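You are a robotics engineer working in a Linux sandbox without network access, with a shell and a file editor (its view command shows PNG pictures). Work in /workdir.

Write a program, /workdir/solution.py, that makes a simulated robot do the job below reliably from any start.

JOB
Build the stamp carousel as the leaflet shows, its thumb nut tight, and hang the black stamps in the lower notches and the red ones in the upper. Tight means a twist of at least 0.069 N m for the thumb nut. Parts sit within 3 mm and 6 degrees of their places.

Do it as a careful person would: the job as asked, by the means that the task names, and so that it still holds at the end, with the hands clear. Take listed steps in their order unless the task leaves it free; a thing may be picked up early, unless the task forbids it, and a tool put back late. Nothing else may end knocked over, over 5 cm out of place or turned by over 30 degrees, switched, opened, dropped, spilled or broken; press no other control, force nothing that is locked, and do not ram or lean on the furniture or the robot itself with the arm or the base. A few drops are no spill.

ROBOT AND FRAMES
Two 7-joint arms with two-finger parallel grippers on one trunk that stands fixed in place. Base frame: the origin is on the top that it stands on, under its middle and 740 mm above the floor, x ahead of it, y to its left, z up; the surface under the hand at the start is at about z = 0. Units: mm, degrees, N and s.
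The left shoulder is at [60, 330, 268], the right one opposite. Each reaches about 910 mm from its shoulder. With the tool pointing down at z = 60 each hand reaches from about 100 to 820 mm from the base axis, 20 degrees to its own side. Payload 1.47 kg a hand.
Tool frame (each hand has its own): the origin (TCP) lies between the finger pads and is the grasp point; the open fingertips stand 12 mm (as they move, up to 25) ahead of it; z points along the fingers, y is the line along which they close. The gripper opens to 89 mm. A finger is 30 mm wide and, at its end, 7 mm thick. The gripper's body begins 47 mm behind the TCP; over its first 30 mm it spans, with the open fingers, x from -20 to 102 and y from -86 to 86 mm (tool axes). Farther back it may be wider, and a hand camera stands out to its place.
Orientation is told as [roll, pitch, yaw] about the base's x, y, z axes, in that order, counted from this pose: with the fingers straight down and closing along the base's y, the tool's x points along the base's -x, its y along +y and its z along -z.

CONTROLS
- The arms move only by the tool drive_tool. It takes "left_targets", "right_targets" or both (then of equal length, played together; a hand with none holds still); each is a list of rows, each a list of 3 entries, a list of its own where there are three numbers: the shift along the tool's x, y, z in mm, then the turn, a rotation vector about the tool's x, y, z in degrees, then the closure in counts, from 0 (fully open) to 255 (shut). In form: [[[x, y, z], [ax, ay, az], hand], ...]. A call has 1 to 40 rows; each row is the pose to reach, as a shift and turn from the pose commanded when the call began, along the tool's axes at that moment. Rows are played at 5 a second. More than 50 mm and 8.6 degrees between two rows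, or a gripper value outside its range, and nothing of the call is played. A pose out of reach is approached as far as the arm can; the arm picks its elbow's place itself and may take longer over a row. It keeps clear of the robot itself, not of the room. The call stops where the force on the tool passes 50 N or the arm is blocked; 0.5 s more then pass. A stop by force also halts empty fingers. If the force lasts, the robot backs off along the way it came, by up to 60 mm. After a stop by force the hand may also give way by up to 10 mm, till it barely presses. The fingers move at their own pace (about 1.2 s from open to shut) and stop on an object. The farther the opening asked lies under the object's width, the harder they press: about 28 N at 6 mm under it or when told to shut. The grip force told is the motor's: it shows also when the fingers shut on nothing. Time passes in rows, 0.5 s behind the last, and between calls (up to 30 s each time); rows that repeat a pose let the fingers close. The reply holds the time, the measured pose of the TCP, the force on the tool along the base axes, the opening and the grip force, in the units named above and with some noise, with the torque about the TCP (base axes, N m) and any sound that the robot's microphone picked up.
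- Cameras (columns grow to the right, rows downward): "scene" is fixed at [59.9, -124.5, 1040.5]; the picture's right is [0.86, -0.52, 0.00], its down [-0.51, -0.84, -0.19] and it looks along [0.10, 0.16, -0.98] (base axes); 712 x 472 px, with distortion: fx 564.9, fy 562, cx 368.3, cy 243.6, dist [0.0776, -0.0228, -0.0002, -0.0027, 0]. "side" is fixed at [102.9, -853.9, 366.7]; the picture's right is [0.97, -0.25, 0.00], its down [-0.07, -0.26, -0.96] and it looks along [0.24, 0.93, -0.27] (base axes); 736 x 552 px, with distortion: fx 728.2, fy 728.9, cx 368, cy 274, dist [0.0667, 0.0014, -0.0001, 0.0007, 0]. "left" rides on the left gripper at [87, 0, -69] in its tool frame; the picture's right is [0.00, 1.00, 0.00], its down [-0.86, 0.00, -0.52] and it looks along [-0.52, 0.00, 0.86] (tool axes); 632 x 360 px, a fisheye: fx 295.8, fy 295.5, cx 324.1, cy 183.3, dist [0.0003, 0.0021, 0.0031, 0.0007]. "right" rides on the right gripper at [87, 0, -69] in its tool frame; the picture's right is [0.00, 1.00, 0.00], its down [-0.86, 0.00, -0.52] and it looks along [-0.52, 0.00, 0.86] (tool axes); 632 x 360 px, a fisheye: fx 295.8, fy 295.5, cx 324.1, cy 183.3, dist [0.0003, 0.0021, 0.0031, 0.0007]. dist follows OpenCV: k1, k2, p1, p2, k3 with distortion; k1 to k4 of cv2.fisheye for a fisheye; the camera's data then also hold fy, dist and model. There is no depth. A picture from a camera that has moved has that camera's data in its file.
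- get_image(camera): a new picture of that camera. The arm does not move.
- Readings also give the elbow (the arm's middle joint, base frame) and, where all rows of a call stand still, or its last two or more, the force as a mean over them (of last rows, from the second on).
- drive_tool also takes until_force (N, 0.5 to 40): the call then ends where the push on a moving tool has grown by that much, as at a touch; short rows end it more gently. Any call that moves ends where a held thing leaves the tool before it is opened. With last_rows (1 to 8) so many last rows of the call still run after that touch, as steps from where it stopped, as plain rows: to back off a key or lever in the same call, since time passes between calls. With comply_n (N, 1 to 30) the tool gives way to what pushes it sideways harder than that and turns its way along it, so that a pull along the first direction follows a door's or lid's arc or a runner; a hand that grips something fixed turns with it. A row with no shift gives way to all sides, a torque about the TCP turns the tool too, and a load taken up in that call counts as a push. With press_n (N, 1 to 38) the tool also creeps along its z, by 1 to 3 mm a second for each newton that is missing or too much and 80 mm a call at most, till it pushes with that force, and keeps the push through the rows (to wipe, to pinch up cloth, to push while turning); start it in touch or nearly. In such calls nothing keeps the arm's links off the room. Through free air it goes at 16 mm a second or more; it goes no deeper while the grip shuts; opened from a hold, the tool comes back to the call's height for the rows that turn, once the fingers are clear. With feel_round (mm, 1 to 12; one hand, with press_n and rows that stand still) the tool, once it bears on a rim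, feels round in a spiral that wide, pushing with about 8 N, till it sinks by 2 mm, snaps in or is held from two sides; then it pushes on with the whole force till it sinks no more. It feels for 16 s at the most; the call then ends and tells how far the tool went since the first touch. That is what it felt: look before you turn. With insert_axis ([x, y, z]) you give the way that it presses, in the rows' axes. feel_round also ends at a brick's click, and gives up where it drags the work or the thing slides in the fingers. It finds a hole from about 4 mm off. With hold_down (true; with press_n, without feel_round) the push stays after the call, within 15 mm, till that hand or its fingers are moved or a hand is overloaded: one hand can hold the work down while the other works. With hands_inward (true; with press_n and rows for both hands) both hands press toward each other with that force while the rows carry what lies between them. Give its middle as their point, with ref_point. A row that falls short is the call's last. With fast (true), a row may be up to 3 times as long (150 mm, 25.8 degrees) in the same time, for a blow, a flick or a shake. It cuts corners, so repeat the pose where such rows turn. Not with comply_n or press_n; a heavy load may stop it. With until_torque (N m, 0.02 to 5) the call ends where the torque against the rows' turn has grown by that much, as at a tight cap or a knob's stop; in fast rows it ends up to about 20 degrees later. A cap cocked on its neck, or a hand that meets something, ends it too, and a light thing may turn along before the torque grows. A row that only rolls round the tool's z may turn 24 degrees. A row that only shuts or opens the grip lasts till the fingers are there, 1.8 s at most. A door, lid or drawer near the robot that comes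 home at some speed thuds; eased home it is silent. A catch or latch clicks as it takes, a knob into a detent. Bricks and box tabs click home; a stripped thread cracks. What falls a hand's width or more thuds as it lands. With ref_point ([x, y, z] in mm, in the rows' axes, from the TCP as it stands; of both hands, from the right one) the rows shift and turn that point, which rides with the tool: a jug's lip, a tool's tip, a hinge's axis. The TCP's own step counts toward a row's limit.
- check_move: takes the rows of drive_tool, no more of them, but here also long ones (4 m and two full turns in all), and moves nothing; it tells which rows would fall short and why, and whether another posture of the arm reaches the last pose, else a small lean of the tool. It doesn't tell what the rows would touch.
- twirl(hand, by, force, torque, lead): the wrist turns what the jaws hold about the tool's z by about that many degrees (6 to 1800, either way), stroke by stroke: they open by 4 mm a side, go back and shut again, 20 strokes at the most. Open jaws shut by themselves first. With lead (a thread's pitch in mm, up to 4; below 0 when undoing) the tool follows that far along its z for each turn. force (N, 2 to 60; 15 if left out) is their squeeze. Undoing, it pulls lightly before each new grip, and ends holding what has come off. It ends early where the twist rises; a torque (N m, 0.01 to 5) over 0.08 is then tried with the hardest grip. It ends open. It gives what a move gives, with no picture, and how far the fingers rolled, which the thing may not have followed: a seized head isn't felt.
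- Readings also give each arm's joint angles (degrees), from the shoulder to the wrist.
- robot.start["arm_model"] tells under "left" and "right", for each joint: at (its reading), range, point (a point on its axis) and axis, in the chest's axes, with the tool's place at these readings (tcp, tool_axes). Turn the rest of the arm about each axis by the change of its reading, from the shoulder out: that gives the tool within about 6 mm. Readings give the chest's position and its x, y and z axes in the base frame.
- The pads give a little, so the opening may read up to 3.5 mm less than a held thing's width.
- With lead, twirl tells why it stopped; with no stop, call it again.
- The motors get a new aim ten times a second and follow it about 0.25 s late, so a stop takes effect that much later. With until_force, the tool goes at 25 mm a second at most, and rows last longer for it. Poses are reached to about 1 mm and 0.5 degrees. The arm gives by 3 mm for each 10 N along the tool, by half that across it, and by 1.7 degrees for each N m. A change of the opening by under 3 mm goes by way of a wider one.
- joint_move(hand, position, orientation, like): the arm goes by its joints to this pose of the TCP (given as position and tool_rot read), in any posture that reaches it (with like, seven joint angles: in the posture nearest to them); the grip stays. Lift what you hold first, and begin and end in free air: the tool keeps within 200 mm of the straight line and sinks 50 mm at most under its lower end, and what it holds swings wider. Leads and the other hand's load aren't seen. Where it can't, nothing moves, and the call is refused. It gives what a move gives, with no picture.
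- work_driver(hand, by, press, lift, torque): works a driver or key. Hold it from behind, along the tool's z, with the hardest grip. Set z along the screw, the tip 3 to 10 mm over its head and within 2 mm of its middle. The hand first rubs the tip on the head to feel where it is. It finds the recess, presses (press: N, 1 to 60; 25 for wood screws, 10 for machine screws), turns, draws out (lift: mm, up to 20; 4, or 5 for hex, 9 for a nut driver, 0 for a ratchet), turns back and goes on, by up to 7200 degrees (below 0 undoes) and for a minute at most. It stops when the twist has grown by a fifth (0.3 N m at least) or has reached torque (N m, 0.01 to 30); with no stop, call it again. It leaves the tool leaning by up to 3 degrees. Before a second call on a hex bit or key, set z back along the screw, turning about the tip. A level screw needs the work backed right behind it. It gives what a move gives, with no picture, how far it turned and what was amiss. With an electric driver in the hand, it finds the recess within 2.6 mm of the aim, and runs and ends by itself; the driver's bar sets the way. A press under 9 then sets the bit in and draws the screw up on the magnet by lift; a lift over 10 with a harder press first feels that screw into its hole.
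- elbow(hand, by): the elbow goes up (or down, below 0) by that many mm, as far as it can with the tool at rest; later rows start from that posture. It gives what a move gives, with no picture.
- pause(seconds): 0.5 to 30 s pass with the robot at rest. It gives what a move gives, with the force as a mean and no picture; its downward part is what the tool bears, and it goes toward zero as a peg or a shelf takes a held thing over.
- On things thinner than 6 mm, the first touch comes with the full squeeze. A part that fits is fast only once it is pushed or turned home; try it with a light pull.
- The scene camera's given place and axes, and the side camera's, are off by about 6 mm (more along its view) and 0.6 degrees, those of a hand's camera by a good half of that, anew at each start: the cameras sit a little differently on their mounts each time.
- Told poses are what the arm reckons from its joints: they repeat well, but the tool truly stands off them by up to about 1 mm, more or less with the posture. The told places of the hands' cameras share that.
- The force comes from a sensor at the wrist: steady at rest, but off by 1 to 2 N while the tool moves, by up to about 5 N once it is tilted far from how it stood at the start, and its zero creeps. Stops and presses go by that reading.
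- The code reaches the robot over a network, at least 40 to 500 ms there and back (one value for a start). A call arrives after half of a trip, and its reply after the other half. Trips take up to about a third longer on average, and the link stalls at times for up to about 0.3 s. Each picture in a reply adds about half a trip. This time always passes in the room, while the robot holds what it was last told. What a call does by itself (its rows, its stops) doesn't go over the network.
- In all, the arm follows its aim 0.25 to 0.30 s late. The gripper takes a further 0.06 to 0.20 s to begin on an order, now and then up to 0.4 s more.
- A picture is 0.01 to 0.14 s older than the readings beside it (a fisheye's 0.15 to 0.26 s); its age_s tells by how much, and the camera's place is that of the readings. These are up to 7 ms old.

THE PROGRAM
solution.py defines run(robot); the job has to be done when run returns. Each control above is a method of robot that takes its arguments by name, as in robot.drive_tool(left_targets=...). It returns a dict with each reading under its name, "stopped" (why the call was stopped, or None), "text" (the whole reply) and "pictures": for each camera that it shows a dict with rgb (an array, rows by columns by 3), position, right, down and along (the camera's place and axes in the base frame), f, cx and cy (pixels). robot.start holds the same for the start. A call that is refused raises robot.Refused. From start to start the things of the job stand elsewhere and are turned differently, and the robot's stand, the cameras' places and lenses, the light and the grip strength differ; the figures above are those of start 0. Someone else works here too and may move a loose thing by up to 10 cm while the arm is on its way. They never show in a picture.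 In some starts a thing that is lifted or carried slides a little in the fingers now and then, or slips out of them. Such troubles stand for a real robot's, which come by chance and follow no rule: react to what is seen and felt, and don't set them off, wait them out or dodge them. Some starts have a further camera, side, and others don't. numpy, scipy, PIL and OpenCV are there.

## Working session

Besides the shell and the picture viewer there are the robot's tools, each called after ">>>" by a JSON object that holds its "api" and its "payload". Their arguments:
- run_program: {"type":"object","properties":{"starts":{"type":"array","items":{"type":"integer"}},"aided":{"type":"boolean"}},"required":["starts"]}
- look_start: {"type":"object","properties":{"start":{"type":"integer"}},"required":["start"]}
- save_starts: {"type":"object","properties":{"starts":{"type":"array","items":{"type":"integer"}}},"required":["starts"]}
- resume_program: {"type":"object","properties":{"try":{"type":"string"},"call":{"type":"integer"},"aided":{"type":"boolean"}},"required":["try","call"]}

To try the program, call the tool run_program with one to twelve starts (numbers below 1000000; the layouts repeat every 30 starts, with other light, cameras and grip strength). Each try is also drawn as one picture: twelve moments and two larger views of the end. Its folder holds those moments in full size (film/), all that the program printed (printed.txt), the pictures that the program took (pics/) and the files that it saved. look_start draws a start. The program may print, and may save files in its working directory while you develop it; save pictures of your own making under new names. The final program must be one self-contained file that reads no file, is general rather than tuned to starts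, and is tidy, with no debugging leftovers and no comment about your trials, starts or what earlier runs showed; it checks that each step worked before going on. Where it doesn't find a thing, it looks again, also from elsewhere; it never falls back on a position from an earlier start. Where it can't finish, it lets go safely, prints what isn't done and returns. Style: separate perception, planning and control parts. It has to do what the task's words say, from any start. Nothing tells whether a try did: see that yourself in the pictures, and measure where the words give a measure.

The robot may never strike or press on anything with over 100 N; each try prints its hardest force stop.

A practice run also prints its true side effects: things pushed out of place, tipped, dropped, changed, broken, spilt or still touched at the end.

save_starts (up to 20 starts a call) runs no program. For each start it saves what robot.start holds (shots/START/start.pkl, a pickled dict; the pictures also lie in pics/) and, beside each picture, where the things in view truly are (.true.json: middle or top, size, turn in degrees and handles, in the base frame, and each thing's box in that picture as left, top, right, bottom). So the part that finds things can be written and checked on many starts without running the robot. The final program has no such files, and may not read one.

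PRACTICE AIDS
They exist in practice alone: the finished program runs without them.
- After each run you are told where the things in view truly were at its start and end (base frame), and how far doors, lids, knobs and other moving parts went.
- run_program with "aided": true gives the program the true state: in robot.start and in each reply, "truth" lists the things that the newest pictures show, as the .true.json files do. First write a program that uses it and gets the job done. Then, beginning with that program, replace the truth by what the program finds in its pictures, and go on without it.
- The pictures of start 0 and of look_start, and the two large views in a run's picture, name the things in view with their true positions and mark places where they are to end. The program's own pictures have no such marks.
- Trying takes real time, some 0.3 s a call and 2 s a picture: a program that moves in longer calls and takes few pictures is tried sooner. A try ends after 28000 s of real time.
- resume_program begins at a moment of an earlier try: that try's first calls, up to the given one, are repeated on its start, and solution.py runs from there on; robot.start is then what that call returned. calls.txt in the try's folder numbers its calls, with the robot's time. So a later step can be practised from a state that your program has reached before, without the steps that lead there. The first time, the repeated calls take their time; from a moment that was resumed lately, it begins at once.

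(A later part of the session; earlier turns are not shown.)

View /workdir/tmp/m.png

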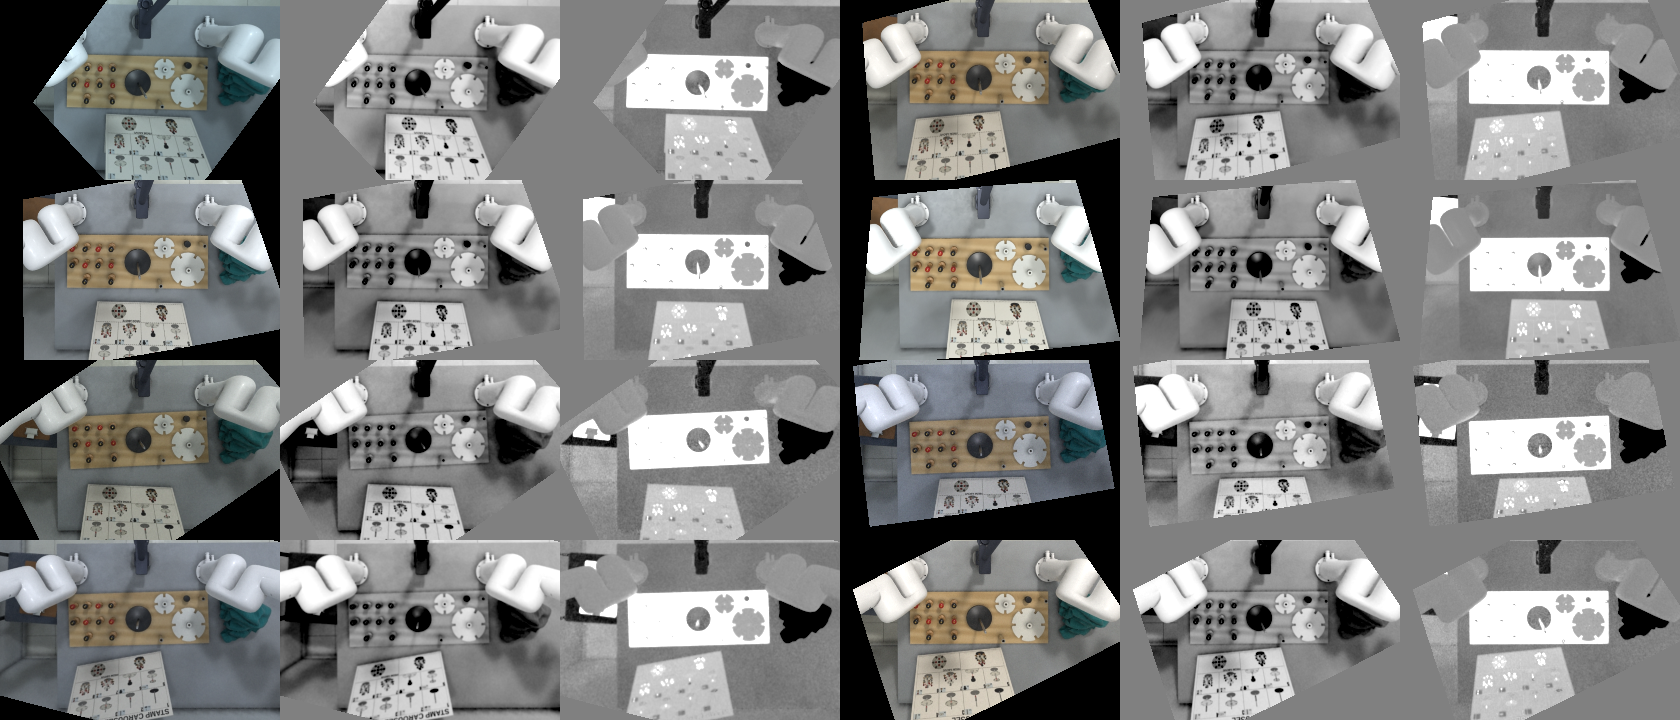

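```bash
cd /workdir && ls && wc -l src/*.py
```

```text
build.py
cam0.py
dev.py
devwrap.py
ds.py
fit0.py
k1.py
kin0.py
lib0.py
mont.py
pics
runs
shots
solution.py
src
start0
tmp
  360 src/a_models.py
  375 src/b_vision.py
  318 src/c_planning.py
  159 src/d_control.py
  502 src/e_job.py
 1714 total
```

```bash
cd /workdir && cat src/a_models.py
```

```text
"""Builds the stamp carousel and hangs its stamps.

Units are mm, degrees and N, in the robot's base frame unless a name says otherwise.
The file has five parts: models, perception, planning, control and the job itself.
"""
import itertools
from dataclasses import dataclass, field

import cv2
import numpy as np
from scipy.spatial.transform import Rotation

# ======================================================================================
# Models: geometry, the parts and the hand
# ======================================================================================

UP = np.array([0.0, 0.0, 1.0])
DARK, WHITE, RED, WOOD, STEEL, BRASS = MATERIALS = range(6)
BOARD_TOP = 8.0


def norm(v):
    return np.linalg.norm(v, axis=-1)


def unit(v):
    return v / np.maximum(norm(v), 1e-9)[..., None]


def dot(a, b):
    return (a * b).sum(-1)


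def wrap(angle, period=360.0):
    return (angle + period / 2) % period - period / 2


def heading(azimuth):
    a = np.radians(azimuth)
    return np.stack([np.cos(a), np.sin(a), 0 * a], -1)


def azimuth_of(v):
    return np.degrees(np.arctan2(v[..., 1], v[..., 0]))


def rotation(vector):
    return Rotation.from_rotvec(vector, degrees=True).as_matrix()


def leaning(azimuth, lean):
    """Axes whose z leans from the vertical toward the azimuth."""
    return rotation(UP * azimuth) @ rotation([0, lean, 0])


class Shape:
    """A part in its own frame: origin in the middle of its underside, z along its axis.

    pieces: convex bodies of revolution, each a material and (radius, height) corners.
    marks: round patches that face up or down, each (material, radius, height, facing);
        with a radius below zero the material lies outside the circle.
    notches: (count, radius of their inner ends), cut into the first piece.
    rests: the ways it can lie besides upright, each (lean of its axis, height of its middle).
    """
    SPACING = 2.5

    def __init__(self, name, pieces, marks=(), notches=None, rests=()):
        self.name, self.notches, self.rests = name, notches, rests
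        self.materials = np.array([material for material, _ in pieces])
        self.bounds = np.array([(max(r for r, _ in corners), corners[0][1], corners[-1][1])
                                for _, corners in pieces], float)
        self.radius, self.height = self.bounds[:, 0].max(), self.bounds[:, 2].max()
        creases, sides = [], []
        for index, (material, corners) in enumerate(pieces):
            if notches and index == 0:
                creases += self._notched_rim(*self.bounds[0], material)
                continue
            line = np.array([(0, corners[0][1]), *corners, (0, corners[-1][1])], float)
            steps = np.diff(line, axis=0)
            normals = unit(steps[:, ::-1] * [1, -1])
            for k in range(1, len(line) - 1):
                creases += self._ring(*line[k], normals[k - 1], normals[k], material, index)
            for start, step, normal in zip(line[1:-2], steps[1:-1], normals[1:-1]):
                sides += [[*(start + t * step), *normal, material, index]
                          for t in self._spread(norm(step))]
        for material, radius, height, facing in marks:
            index = abs(self.bounds[:, 2 if facing > 0 else 1] - height).argmin()
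            creases += self._ring(radius, height, (0, facing), (0, 0), material, index)
        self.creases, self.sides = np.array(creases), np.array(sides)

    def _spread(self, length, least=1):
        count = max(least, round(length / self.SPACING))
        return (np.arange(count) + 0.5) / count

    def _ring(self, radius, height, below, above, material, piece):
        """Crease rows: point, tangent, outward way, the two face normals, material, piece."""
        rows = []
        for out in heading(360 * self._spread(2 * np.pi * min(radius, 30), 12)):
            first, second = (out * r + UP * z for r, z in (below, above))
            outward = first + second if any(above) else out
            rows.append([*(out * radius + UP * height), *np.cross(UP, out), *outward,
                         *first, *second, material, piece])
        return rows

    def _notched_rim(self, radius, bottom, top, material):
        count, inner = self.notches
        mouth = np.degrees(np.arcsin(NOTCH_MOUTH / 2 / radius))
        throat = np.sqrt(radius ** 2 - NOTCH_MOUTH ** 2 / 4) - NOTCH_LEAD
        half = NOTCH_WIDTH / 2
        corners = np.vstack([radius * heading(-mouth), [throat, -half, 0], [inner, -half, 0],
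                             [inner, half, 0], [throat, half, 0],
                             radius * heading(np.linspace(mouth, 360 / count - mouth, 11))])
        rows = []
        for k in range(count):
            line = corners @ rotation(UP * 360 * k / count).T
            for start, step in zip(line, np.diff(line, axis=0)):
                out = unit(np.cross(step, UP))
                for t in self._spread(norm(step) * 0.7):
                    for height, face in ((bottom, -UP), (top, UP)):
                        rows.append([*(start + t * step + UP * height), *unit(step),
                                     *out, *face, 0, 0, 0, material, 0])
        return rows

    def outline(self, eye):
        """Outline seen from a point: points, outward normals, materials and pieces."""
        c = self.creases
        sight = eye - c[:, :3]
        c = c[(dot(c[:, 9:12], sight) > 0) != (dot(c[:, 12:15], sight) > 0)]
        normals = unit(np.cross(c[:, 3:6], eye - c[:, :3]))
        found = [np.c_[c[:, :3], normals * np.sign(dot(normals, c[:, 6:9]))[:, None], c[:, 15:]]]
        r, z, nr, nz = self.sides[:, :4].T
        cosine = (r - nz * (eye[2] - z) / nr) / max(norm(eye[:2]), 1e-6)
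        s = self.sides[abs(cosine) < 1]
        for sign in (-1, 1):
            out = heading(azimuth_of(eye) + sign * np.degrees(np.arccos(cosine[abs(cosine) < 1])))
            found.append(np.c_[out * s[:, :1] + UP * s[:, 1:2],
                               out * s[:, 2:3] + UP * s[:, 3:4], s[:, 4:]])
        found = np.vstack(found)
        return found[:, :3], found[:, 3:6], found[:, 6].astype(int), found[:, 7].astype(int)


def stamp_shape(name, colour, base, rest):
    return Shape(name, [(WOOD, [(base - 0.6, 0), (base - 0.1, 11.2), (7, 17)]),
                        (WOOD, [(7, 17), (4.4, 22)]), (WOOD, [(4.4, 22), (4.4, 46)]),
                        (colour, [(11.2, 46), (11.6, 60), (9.4, 63.2), (3.2, 65.3)])],
                 marks=[(BRASS, 3.2, 65.3, 1)], rests=[rest])


def disc_shape(name, radius, notches):
    return Shape(name, [(WHITE, [(radius, 0), (radius, 3.9)]), (WHITE, [(12, 4), (12, 18)])],
                 marks=[(DARK, 5.1, 18, 1)], notches=notches)


NOTCH_WIDTH, NOTCH_MOUTH, NOTCH_LEAD = 11.6, 17.0, 5.0
FOOT = Shape('foot', [(DARK, [(63.6, 1), (63.6, 7.2), (10, 18)]), (STEEL, [(5, 18), (5, 184)]),
                      (STEEL, [(3.3, 184), (3.0, 198.5)])])
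SLEEVE = Shape('sleeve', [(STEEL, [(9, 0), (9, 65)])],
               marks=[(DARK, 5.1, 65, 1), (WHITE, -5.1, 65, 1), (STEEL, 9, 65, 1)], rests=[(90, 9)])
LARGE_DISC = disc_shape('large disc', 82.8, (6, 63))
SMALL_DISC = disc_shape('small disc', 50.8, (4, 32))
NUT = Shape('thumb nut', [(DARK, [(9, 0), (9, 20.5)]), (DARK, [(15.3, 20.5), (15.5, 32.3), (13.5, 34.4)])],
            rests=[(74, 14), (180, 17.2)])
BLACK_STAMP = stamp_shape('black stamp', DARK, 18, (97, 15))
RED_STAMP = stamp_shape('red stamp', RED, 13, (91.5, 12.3))
PEG = Shape('peg', [(WOOD, [(5, 0), (5, 13)])])
TRUNK = Shape('trunk', [(DARK, [(80, 0), (80, 120)]), (DARK, [(35, 120), (35, 900)])])

# The leaflet: what goes on the foot's post, in order, and which stamps hang in which disc.
STACK = [SLEEVE, LARGE_DISC, SLEEVE, SMALL_DISC, NUT]
STAMPS_OF = {LARGE_DISC: BLACK_STAMP, SMALL_DISC: RED_STAMP}
PARTS = {FOOT: 1, LARGE_DISC: 1, SMALL_DISC: 1, RED_STAMP: 4, BLACK_STAMP: 6, NUT: 1, SLEEVE: 2}
FOOT_SEAT, PLATE_TOP, KNOB_BOTTOM, NECK_RADIUS, THREAD_PITCH = 18.0, 4.0, 46.0, 4.8, 1.25


@dataclass(eq=False)
class Thing:
    """A part at a place: its origin and its axes (as columns)."""
    shape: Shape
    origin: np.ndarray
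    axes: np.ndarray

    @property
    def axis(self):
        return self.axes[:, 2]

    @property
    def yaw(self):
        return azimuth_of(self.axes[:, 0])

    @property
    def middle(self):
        return self.at(self.shape.height / 2)

    @property
    def lean(self):
        return np.degrees(np.arccos(np.clip(self.axis[2], -1, 1)))

    @property
    def skin(self):
        """Points on the edges of its pieces."""
        return self.origin + self.shape.creases[::2, :3] @ self.axes.T

    def at(self, height):
        return self.origin + self.axis * height

    def local(self, points):
        return (points - self.origin) @ self.axes

    def moved(self, shift, turn=(0, 0, 0)):
        """The same part, shifted and turned about its middle."""
        turn = rotation(turn)
        return Thing(self.shape, self.middle + shift + turn @ (self.origin - self.middle),
                     turn @ self.axes)

    def within(self, origin, axes):
        """The same part, told in another frame."""
        return Thing(self.shape, (self.origin - origin) @ axes, axes.T @ self.axes)

    def carried(self, origin, axes):
        """Where the part is when the frame that it is told in has this place."""
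        return Thing(self.shape, origin + axes @ self.origin, axes @ self.axes)

    def become(self, other):
        self.origin, self.axes = other.origin, other.axes


@dataclass
class Board:
    """The wooden board that the parts stand on; its first axis runs along its length."""
    centre: np.ndarray
    axes: np.ndarray
    half: np.ndarray

    def beyond(self, points):
        """How far the points lie outside the board's edge (below zero: inside)."""
        return (abs((points - self.centre) @ self.axes)[..., :2] - self.half).max(-1)

    def place(self, along, across=0.0):
        return self.centre + self.axes @ [along, across, 0]

    def grid(self, step, margin=0.0):
        along, across = (np.arange(-h - margin, h + margin + 1e-6, step) for h in self.half)
        flat = np.array([(a, b, 0) for a in along for b in across])
        return self.centre + flat @ self.axes.T


def distance_to(thing, points):
    """Distance of the points from the thing's pieces, taken as cylinders (below zero: inside)."""
    local = thing.local(points)[..., None, :]
    radius, bottom, top = thing.shape.bounds.T
    out, along = norm(local[..., :2]) - radius, np.maximum(bottom - local[..., 2], local[..., 2] - top)
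    outside = np.hypot(np.maximum(out, 0), np.maximum(along, 0))
    return (outside + np.minimum(np.maximum(out, along), 0)).min(-1)


@dataclass
class World:
    """What is known of the table. A notch is a disc's shape and a number."""
    board: Board
    loose: list = field(default_factory=list)
    tower: list = field(default_factory=list)
    hung: dict = field(default_factory=dict)
    pegs: list = field(default_factory=list)

    @property
    def post(self):
        return self.tower[0].origin

    @property
    def carousel(self):
        return [*self.tower, *self.hung.values()]

    @property
    def discs(self):
        return {thing.shape: thing for thing in self.tower if thing.shape.notches}

    @property
    def notches(self):
        return [(shape, k) for shape in self.discs for k in range(shape.notches[0])]

    def things(self, *but):
        return [thing for thing in (*self.carousel, *self.loose) if thing not in but]

    def missing(self, shape):
        return PARTS[shape] - sum(thing.shape is shape for thing in self.things())

    def next_seat(self, yaw=0.0):
        """The next part of the stack, as it will sit on the post."""
        level = FOOT_SEAT + sum(thing.shape.height for thing in self.tower[1:])
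        return Thing(STACK[len(self.tower) - 1], self.post + UP * level, leaning(yaw, 0))

    def seat_in(self, notch):
        """A stamp as it hangs in the notch; its yaw points out of the notch."""
        disc, (count, inner) = self.discs[notch[0]], notch[0].notches
        out = disc.yaw + 360 * notch[1] / count
        origin = disc.at(PLATE_TOP - KNOB_BOTTOM) + heading(out) * (inner + NECK_RADIUS)
        return Thing(STAMPS_OF[disc.shape], origin, leaning(out, 0))


def tool_axes(pose):
    """A pose is x, y, z, azimuth, tilt: the fingers lean by tilt toward the azimuth and close level."""
    ahead, tilt = heading(pose[..., 3]), np.radians(pose[..., 4:])
    y, z = np.cross(UP, ahead), ahead * np.sin(tilt) - UP * np.cos(tilt)
    return np.stack([np.cross(y, z), y, z], -1)


def fingertip(gap):
    return np.interp(gap, [30, 45, 65, 89], [25, 23, 19, 12])


def finger_hulls(gap):
    """Corners, in the tool's frame, of the convex bodies that hide part of the hand camera's view."""
    pad = [(x, y, z) for x in (-15, 15) for y, z in ((-0.5, 1.5), (9, 1.5), (-0.5, -60), (19, -40))]
    link = [(x, y, z) for x in (-15, 18) for y, z in ((3, -45), (19, -45), (0, -80), (55, -80))]
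    return [(np.array(hull) + [0, gap / 2, fingertip(gap)]) * [1, side, 1]
            for hull in (pad, link) for side in (-1, 1)]


def hand_balls(gap):
    """Balls (x, y, z, radius in the tool's frame) that cover the hand with a little to spare."""
    finger = np.array([(-9, 3.5, -6, 6), (0, 3.5, -6, 6), (9, 3.5, -6, 6), (-8, 5, -18, 8), (8, 5, -18, 8),
                       (-6, 8, -32, 11), (6, 8, -32, 11), (0, 14, -50, 19)]) + [0, gap / 2, fingertip(gap), 0]
    half = np.vstack([finger, [(0, 42 + gap / 4, -66, 24), (0, 25, -68, 25), (0, 10, -105, 45), (-42, 8, -94, 24)]])
    middle = [(0, 0, -68, 25), (87, 0, -69, 22), (70, 0, -88, 18), (52, 0, -106, 18),
              (0, 0, -140, 45), (0, 0, -190, 60), (0, 0, -250, 60)]
    return np.vstack([half, half * [1, -1, 1, 1], middle])


class Chain:
    """An arm's joints, from the robot's own description."""

    def __init__(self, model, chest, sign):
        self.sign, self.readings, self.limits = sign, np.array(model['at']), np.array(model['range'])
        self.points, self.axes = np.array(model['point']) + chest, unit(np.array(model['axis']))
        self.tcp, self.tool = np.array(model['tcp']) + chest, np.array(model['tool_axes']).T

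    def azimuth(self, joints):
        """The tool's azimuth, roughly, counting whole turns."""
        return self.sign * (180 - joints[0] + joints[6])

    def forward(self, joints):
        turn, shift, points, axes = np.eye(3), np.zeros(3), [], []
        for point, axis, step in zip(self.points, self.axes, rotation(self.axes * (joints - self.readings)[:, None])):
            points.append(turn @ point + shift)
            axes.append(turn @ axis)
            turn, shift = turn @ step, shift + turn @ (point - step @ point)
        return turn @ self.tcp + shift, turn @ self.tool, np.array(points), np.array(axes)

    def posture(self, pose):
        """Joint angles for the pose with the elbow upright."""
        axes, free = tool_axes(pose), [0, 1, 3, 4, 5, 6]
        first = -self.sign * azimuth_of(pose[:3] - 200 * axes[:, 2] - self.points[0])
        joints = np.array([first, 0, 0, 110, 0, 70, self.sign * pose[3] - 180 + first])
        for _ in range(40):
            tcp, tool, points, spins = self.forward(joints)
            error = np.r_[(pose[:3] - tcp) / 200, Rotation.from_matrix(axes @ tool.T).as_rotvec()]
            slope = np.vstack([np.cross(spins, tcp - points).T / 200, spins.T])[:, free]
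            step = slope.T @ np.linalg.solve(slope @ slope.T + 1e-3 * np.eye(6), error)
            joints[free] += np.degrees(step).clip(-12, 12)
        return joints.clip(*self.limits.T)
```

```bash
cd /workdir && cat src/b_vision.py
```

```text
# ======================================================================================
# Perception: outlines of the models are matched with edges in the pictures
# ======================================================================================

# Colours are counted relative to the board's. For each material: the mix of red, green and
# blue that falls across its outline, and by how much the same mix of logarithms falls.
EDGE_MIX = np.array([[-1, 0, 0], [0, 0, 1], [1, -1, 0], [1, 0, -1], [-1, 0, 1], [0, 1, 0]], np.float32)
EDGE_FALL = np.array([0.5, 0.2, 0.35, 0.15, 0.2, 0.35], np.float32)
EDGE_WORTH = np.array([1, 1, 1, 1, 0.5, 0.6])


def ramp(value, zero, one):
    return np.clip((value - zero) / (one - zero), 0, 1)


class View:
    """A picture with its camera's model and place."""

    def __init__(self, picture, eye=None, axes=None):
        self.rgb = cv2.GaussianBlur(picture['rgb'].astype(np.float32), (0, 0), 0.7)
        self.eye, self.axes = camera_place(picture) if eye is None else (eye, axes)
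        self.focal = np.array([picture['f'], picture.get('fy', picture['f'])])
        self.centre = np.array([picture['cx'], picture['cy']])
        self.dist = np.array(picture.get('dist', np.zeros(5)), float)
        self.fisheye = picture.get('model') == 'fisheye'
        rim = cv2.GaussianBlur(self.rgb.max(2), (0, 0), 2) < 4
        self.blocked = cv2.dilate(rim.astype(np.float32), np.ones((9, 9)))
        self.image = self.looks = None

    def shift(self, twist):
        """Corrects the camera's place by a shift and a turn in its own axes."""
        self.eye, self.axes = self.eye + self.axes @ twist[:3], self.axes @ rotation(twist[3:])

    def project(self, points):
        q, k = (points - self.eye) @ self.axes, self.dist
        if self.fisheye:
            r = np.hypot(q[..., 0], q[..., 1]) + 1e-9
            t = np.arctan2(r, q[..., 2])
            t2 = np.minimum(t * t, 2.0)
            flat = q[..., :2] * (t / r * (1 + t2 * np.polyval(k[3::-1], t2)))[..., None]
        else:
            flat = q[..., :2] / np.maximum(q[..., 2:], 1.0)
            x, y = flat[..., 0], flat[..., 1]
            r2 = np.minimum(x * x + y * y, 1.5)
            flat = flat * (1 + r2 * np.polyval(k[[4, 1, 0]], r2))[..., None] + np.stack(
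                [2 * k[2] * x * y + k[3] * (r2 + 2 * x * x),
                 2 * k[3] * x * y + k[2] * (r2 + 2 * y * y)], -1)
        return (flat * self.focal + self.centre).astype(np.float32)

    def sample(self, image, points):
        """The image's values at a 2-d array of points; NaN outside the picture."""
        return cv2.remap(image, self.project(points), None, cv2.INTER_LINEAR, borderValue=(np.nan,) * 4)

    def block(self, corners):
        """Leaves out the part of the picture that a convex body covers."""
        cv2.fillConvexPoly(self.blocked, cv2.convexHull(self.project(corners).astype(np.int32)), 1)

    def colour_of(self, board):
        points = board.grid(8, -10)[None]
        return np.median(self.sample(self.rgb, points)[self.sample(self.blocked, points) == 0], 0)

    def balance(self, board_colour):
        """Prepares, for each material, how like it each pixel is and its edge measure."""
        self.image = np.where(self.blocked[..., None] > 0, np.nan, self.rgb / board_colour).astype(np.float32)
        logs = np.log(self.image + 0.03)
        level, redness, warmth = logs[..., 0], logs[..., 0] - logs[..., 1], logs[..., 0] - logs[..., 2]
        likeness = {DARK: ramp(level, -0.4, -0.7) * ramp(redness, 0.45, 0.3),
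                    WHITE: ramp(warmth, -0.1, -0.25) * ramp(level, -0.9, -0.5),
                    RED: ramp(redness, 0.25, 0.45),
                    WOOD: ramp(warmth, 0.03, 0.12) * ramp(redness, 0.45, 0.3) * ramp(level, -1.5, -1.1),
                    STEEL: ramp(warmth, -0.05, -0.2) * ramp(level, -1.1, -0.7),
                    BRASS: ramp(warmth, 0.0, 0.15) * ramp(level, -0.9, -0.5)}
        self.looks = [np.dstack([likeness[m], logs @ EDGE_MIX[m] / EDGE_FALL[m]]).astype(np.float32)
                      for m in MATERIALS]


def camera_place(picture):
    u, _, v = np.linalg.svd(np.array([picture[k] for k in ('right', 'down', 'along')], float).T)
    return np.array(picture['position'], float), u @ v


class HandCamera:
    """A camera on a gripper. How it sits there is told only roughly, and is measured on the parts."""

    def __init__(self, picture, position, axes):
        eye, turn = camera_place(picture)
        self.eye, self.axes, self.board_colour = (eye - position) @ axes, axes.T @ turn, None

    def view(self, picture, position, axes, gap, board):
        view = View(picture, position + axes @ self.eye, axes @ self.axes)
        for hull in finger_hulls(gap):
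            view.block(position + hull @ axes.T)
        if board is not None:
            if self.board_colour is None:
                self.board_colour = view.colour_of(board)
            view.balance(self.board_colour)
        return view

    def calibrate(self, things, views, reaches):
        """Corrects the camera's mount, the views and the places of the upright things together."""
        freedoms = [freedom([6, 6, 0], [0, 0, 4 if thing.shape.notches else 0]) for thing in things]
        fitted, twist = refine(things, freedoms, views, reaches=reaches, calibrate=True)
        self.eye, self.axes = self.eye + self.axes @ twist[:3], self.axes @ rotation(twist[3:])
        for thing, fit in zip(things, fitted):
            thing.become(fit)


def find_board(view):
    """The largest warm-coloured patch on the table in front of the robot, or None."""
    step = 4.0
    x, y = np.meshgrid(np.arange(80, 640, step), np.arange(-520, 520, step), indexing='ij')
    points = np.stack([x, y, np.full_like(x, BOARD_TOP)], -1)
    rgb = np.nan_to_num(view.sample(view.rgb, points)) + 3
    warmth = np.log(rgb[..., 0] / rgb[..., 2])
    lit = rgb.min(2) > 25
    if not lit.any():
        return None
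    wood = lit & (warmth > np.percentile(warmth[lit], 30) + 0.3)
    wood = cv2.morphologyEx(wood.astype(np.uint8), cv2.MORPH_OPEN, np.ones((2, 2)))
    count, labels, stats, _ = cv2.connectedComponentsWithStats(wood)
    if count < 2:
        return None
    patch = points[labels == 1 + stats[1:, cv2.CC_STAT_AREA].argmax()]
    centre, size, angle = cv2.minAreaRect(patch[:, :2].astype(np.float32))
    if min(size) < 180 or max(size) < 500:
        return None
    angle = 90 + wrap(angle + (90 if size[1] > size[0] else 0) - 90, 180)
    return Board(np.array([*centre, BOARD_TOP]), rotation(UP * angle), np.array(sorted(size)[::-1]) / 2)


def crossed(thing, points, eye, through=False):
    """For each point and piece of the thing: does the sight line to the point cross the piece?"""
    start = thing.local(eye)
    way = thing.local(points) - start
    radius, bottom, top = thing.shape.bounds.T
    rise = np.where(abs(way[:, 2:]) < 1e-6, 1e-6, way[:, 2:])
    a, b = (bottom - start[2]) / rise, (top - start[2]) / rise
    first = np.maximum(np.minimum(a, b), 0)
    last = np.minimum(np.maximum(a, b), 9 if through else 0.999)
    nearest = -(way[:, :2] @ start[:2]) / (dot(way[:, :2], way[:, :2]) + 1e-9)
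    along = np.clip(nearest[:, None], first, last)
    return (first < last) & (norm(start[:2] + along[..., None] * way[:, None, :2]) < radius)


def visible_outline(thing, view, others=()):
    """Points, outward normals and materials of the outline that nothing known hides."""
    points, normals, materials, pieces = thing.shape.outline(thing.local(view.eye))
    points, normals = thing.origin + points @ thing.axes.T, normals @ thing.axes.T
    alike = materials[:, None] == thing.shape.materials
    hidden = crossed(thing, points, view.eye) | alike & crossed(thing, points + normals, view.eye, True)
    keep = ~(hidden & (pieces[:, None] != np.arange(len(thing.shape.bounds)))).any(1)
    for other in others:
        keep &= ~crossed(other, points, view.eye).any(1)
    return points[keep], normals[keep], materials[keep]


def match(thing, views, others=(), shifts=np.zeros((1, 3)), slack=0.0, most=200):
    """How well the thing, at each shift, shows in the views (0 to 1) and how much of it is in view."""
    found, counted = np.zeros((2, len(shifts), len(MATERIALS)))
    for view in views:
        points, normals, materials = visible_outline(thing, view, others)
        across = normals * np.maximum(1.6 * norm(points - view.eye) / view.focal[0], 1.2 + slack)[:, None]
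        for m in np.unique(materials):
            chosen = np.flatnonzero(materials == m)
            every = -(-len(chosen) // most)
            chosen = chosen[::every]
            inside, outside = (view.sample(view.looks[m], points[chosen] + side * across[chosen] + shifts[:, None])
                               for side in (-1, 1))
            fit = inside[..., 0] * np.clip(inside[..., 1] - outside[..., 1], 0, 1)
            found[:, m] += every * np.nansum(fit, 1)
            counted[:, m] += every * (~np.isnan(fit)).sum(1)
    weights = EDGE_WORTH / (counted + 12)
    return (found * weights).sum(1) / (counted * weights + 0.01).sum(1), counted.sum(1)


def measure_edges(view, points, normals, materials, reach):
    """For each outline point: its edge's distance outward (pixels), the edge's contrast, mm per pixel."""
    pixel = norm(points - view.eye) / view.focal[0]
    steps = np.arange(-reach - 1.5, reach + 1.6, 0.5)
    probes = points[:, None] + (pixel[:, None] * steps)[..., None] * normals[:, None]
    profile = dot(view.sample(view.image, probes), EDGE_MIX[materials][:, None])
    fall = np.nan_to_num(profile[:, :-4] - profile[:, 4:], nan=-1.0)
    best = np.clip(fall.argmax(1), 1, fall.shape[1] - 2)
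    a, b, c = (fall[np.arange(len(best)), best + k] for k in (-1, 0, 1))
    peak = steps[best + 2] + 0.5 * np.clip(0.5 * (a - c) / np.minimum(a - 2 * b + c, -1e-6), -1, 1)
    whole = ~np.isnan(profile[:, 2 * reach - 2:2 * reach + 9]).any(1) & (np.minimum(a, c) > -1)
    return peak, np.where(whole & (b >= a) & (b >= c), b, 0), pixel


def freedom(shift, turn=(0, 0, 0), azimuth=0.0):
    """A pose's likely errors as a matrix; the axes run along the azimuth, to its left and up."""
    return np.kron(np.eye(2), rotation(UP * azimuth)) * np.r_[shift, turn]


def refine(things, freedoms, views, others=(), reaches=(6, 4, 2, 2), calibrate=False):
    """Fits the things to the edges in the views. Returns them and the correction of the camera's mount.

    With calibrate, the views are corrected too: by the mount that they share and a little each.
    """
    freedoms = list(freedoms)
    if calibrate:
        freedoms += [freedom([0.3] * 3, [0.08] * 3)] * len(views) + [freedom([3] * 3, [0.4] * 3)]
    state, fitted = np.zeros((len(freedoms), 6)), list(things)
    for reach in reaches:
        rows, gaps, weights = [np.zeros((0, state.size))], [], []
        for (k, view), (index, thing) in itertools.product(enumerate(views), enumerate(fitted)):
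            rest = [t for t in (*fitted, *others) if t is not thing]
            points, normals, materials = visible_outline(thing, view, rest)
            if len(points) == 0:
                continue
            gap, contrast, pixel = measure_edges(view, points, normals, materials, reach)
            row = np.zeros((len(points), *state.shape))
            lever = np.radians(np.cross(points - thing.middle, normals))
            row[:, index] = np.c_[normals, lever] @ freedoms[index]
            for slot in (len(things) + k, -1) if calibrate else ():
                lever = np.radians(np.cross(points - view.eye, normals))
                row[:, slot] = -np.c_[normals @ view.axes, lever @ view.axes] @ freedoms[slot]
            rows.append(row.reshape(len(points), -1) / pixel[:, None])
            gaps.extend(gap)
            weights.extend(ramp(contrast, 0.03, 0.18))
        rows, gaps, weights = np.vstack(rows), np.array(gaps), np.array(weights)
        step = np.zeros(state.size)
        for spread in np.geomspace(reach, max(reach / 4, 0.6), 6):
            trust = weights / (1 + ((gaps - rows @ step) / spread) ** 2) ** 2
            step = np.linalg.solve((rows.T * trust) @ rows + np.eye(state.size),
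                                   rows.T @ (trust * gaps) - state.ravel())
        step = step.reshape(state.shape)
        state += step
        fitted = [thing.moved(*np.split(free @ s, 2)) for thing, free, s in zip(things, freedoms, state)]
        for slot, view in enumerate(views if calibrate else (), len(things)):
            view.shift(freedoms[slot] @ step[slot] + freedoms[-1] @ step[-1])
    return fitted, (freedoms[-1] @ state[-1] if calibrate else None)


SEEN = 0.5


def best_yaw(disc, views, others):
    half = 180 / disc.shape.notches[0]
    return max((disc.moved(0, UP * yaw) for yaw in np.arange(-half, half, 2.0)),
               key=lambda turned: match(turned, views, others, slack=0.5)[0][0])


def settle(thing, views, others=()):
    """Fits a part that rests about where it is said to; returns it and how well it shows."""
    if 20 < thing.lean < 160:
        free = freedom([5, 5, 1.5 * len(views) - 1], [0, 3 * len(views), 10], azimuth_of(thing.axis))
    else:
        free = freedom([5, 5, 0], [0, 0, 4 if thing.shape.notches else 0])
    (thing,), _ = refine([thing], [free], views, others)
    return thing, match(thing, views, others)[0][0]


def rest_poses(shape, fallen):
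    """The ways a part can rest with its middle over the origin."""
    rests = [(0, shape.height / 2), *(shape.rests if fallen else ())]
    return [Thing(shape, UP * height - leaning(azimuth, lean)[:, 2] * shape.height / 2, leaning(azimuth, lean))
            for lean, height in rests for azimuth in (range(0, 360, 12) if lean % 180 else [0])]


def search(shape, views, places, others=(), fallen=False, count=1):
    """Up to count parts of that shape that rest on any of the places, the clearest first."""
    _, tiles = np.unique(places // [48, 48, 40], axis=0, return_inverse=True)
    guesses = []
    for tile in range(tiles.max() + 1):
        spots = places[tiles.ravel() == tile]
        centre = spots.mean(0)
        for pose in rest_poses(shape, fallen):
            scores, _ = match(pose.moved(centre), views, shifts=spots - centre, slack=1.2, most=20)
            guesses.append((scores.max(), pose.moved(spots[scores.argmax()])))
    results = []
    for score, guess in sorted(guesses, key=lambda g: -g[0]):
        if score < SEEN / 2 or len(results) >= 2 * count + 8:
            break
        if overlaps(guess, others) or any(norm(guess.origin - t.origin) < 8 for t, _ in results):
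            continue
        if shape.notches:
            guess = best_yaw(guess, views, others)
        results.append(settle(guess, views, others))
    found = []
    for thing, score in sorted(results, key=lambda r: -r[1]):
        if score > SEEN and not overlaps(thing, [*others, *found]):
            found.append(thing)
    return found[:count]


def overlaps(thing, others):
    core = np.vstack([thing.skin, thing.at(np.linspace(0, thing.shape.height, 12)[:, None])])
    for other in others:
        if norm(other.middle - thing.middle) < 200:
            depth = -distance_to(other, core)
            if depth.max() > 6 or (depth > 0).mean() > 0.3 or norm(other.middle - thing.middle) < 15:
                return True
    return False


def in_view(thing, views, others):
    """Whether enough of the thing's outline would show to judge if it is there."""
    return match(thing, views, others)[1][0] > 40


def fit_along(thing, views, others, drops, free):
    """Fits an upright part whose height is in doubt; returns it and how well it shows."""
    shifts = -UP * np.array(drops, float)[:, None]
    thing = thing.moved(shifts[match(thing, views, others, shifts, slack=0.3)[0].argmax()])
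    if thing.shape.notches:
        thing = best_yaw(thing, views, others)
    (thing,), _ = refine([thing], [freedom([free, free, 4], [0, 0, 5 if thing.shape.notches else 0])],
                         views, others, reaches=(6, 4, 2))
    return thing, match(thing, views, others)[0][0]


def fit_carousel(world, views, held=()):
    """Moves the carousel and turns its discs to where the views show them; False if they don't."""
    seats, shifts = {notch: world.seat_in(notch) for notch in world.hung}, []
    for mark in world.discs.values() or world.tower[:1]:
        fitted, score = settle(mark, views, [*world.things(mark), *held])
        if score > 0.8 * SEEN:
            shifts.append(fitted.origin - mark.origin)
            mark.axes = fitted.axes
    for thing in world.tower if shifts else ():
        thing.origin = thing.origin + np.mean(shifts, 0)
    for notch, old in seats.items():
        new = world.seat_in(notch)
        world.hung[notch].become(world.hung[notch].within(old.origin, old.axes).carried(new.origin, new.axes))
    return bool(shifts)


def part_on_post(world, views):
    """The next part of the stack if it shows in its seat, else None; the nut may be still on top of its thread."""
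    seat = world.next_seat()
    thing, score = fit_along(seat, views, world.things(), range(-15 if seat.shape is NUT else -1, 2), 0.3)
    if score > 0.8 * SEEN:
        return Thing(thing.shape, thing.origin if seat.shape is NUT else seat.origin, thing.axes)
    return None


def stamp_in(world, notch, views):
    """The stamp that hangs anywhere along the notch, or None."""
    seat = world.seat_in(notch)
    places = seat.origin + heading(seat.yaw) * np.arange(0, 20, 2.0)[:, None]
    others = [thing for thing in world.things(world.hung.get(notch)) if thing.shape is seat.shape or thing in world.tower]
    guess = seat.moved(places[match(seat, views, others, places - seat.origin, slack=0.5)[0].argmax()] - seat.origin)
    stamp, score = settle(guess, views, others)
    return stamp if score > 0.8 * SEEN else None


def check_notches(world, views):
    for notch in world.notches:
        if in_view(world.seat_in(notch), views, world.things(world.hung.get(notch))):
            stamp = stamp_in(world, notch, views)
            world.hung.pop(notch, None)
            if stamp is not None:
                world.hung[notch] = stamp


def check_loose(world, views, centre, radius):
    """Forgets the loose parts near a point that aren't where they were, and refits the others."""
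    for thing in list(world.loose):
        others = world.things(thing)
        if norm((thing.middle - centre)[:2]) < radius and in_view(thing, views, others):
            fitted, score = settle(thing, views, others)
            if score > SEEN:
                thing.become(fitted)
            else:
                world.loose.remove(thing)


def find_missing(world, views, places, shapes, fallen):
    for shape in shapes:
        if world.missing(shape) > 0:
            found = search(shape, views, places, world.things(), fallen, world.missing(shape))
            (world.tower if shape is FOOT else world.loose).extend(found)
```

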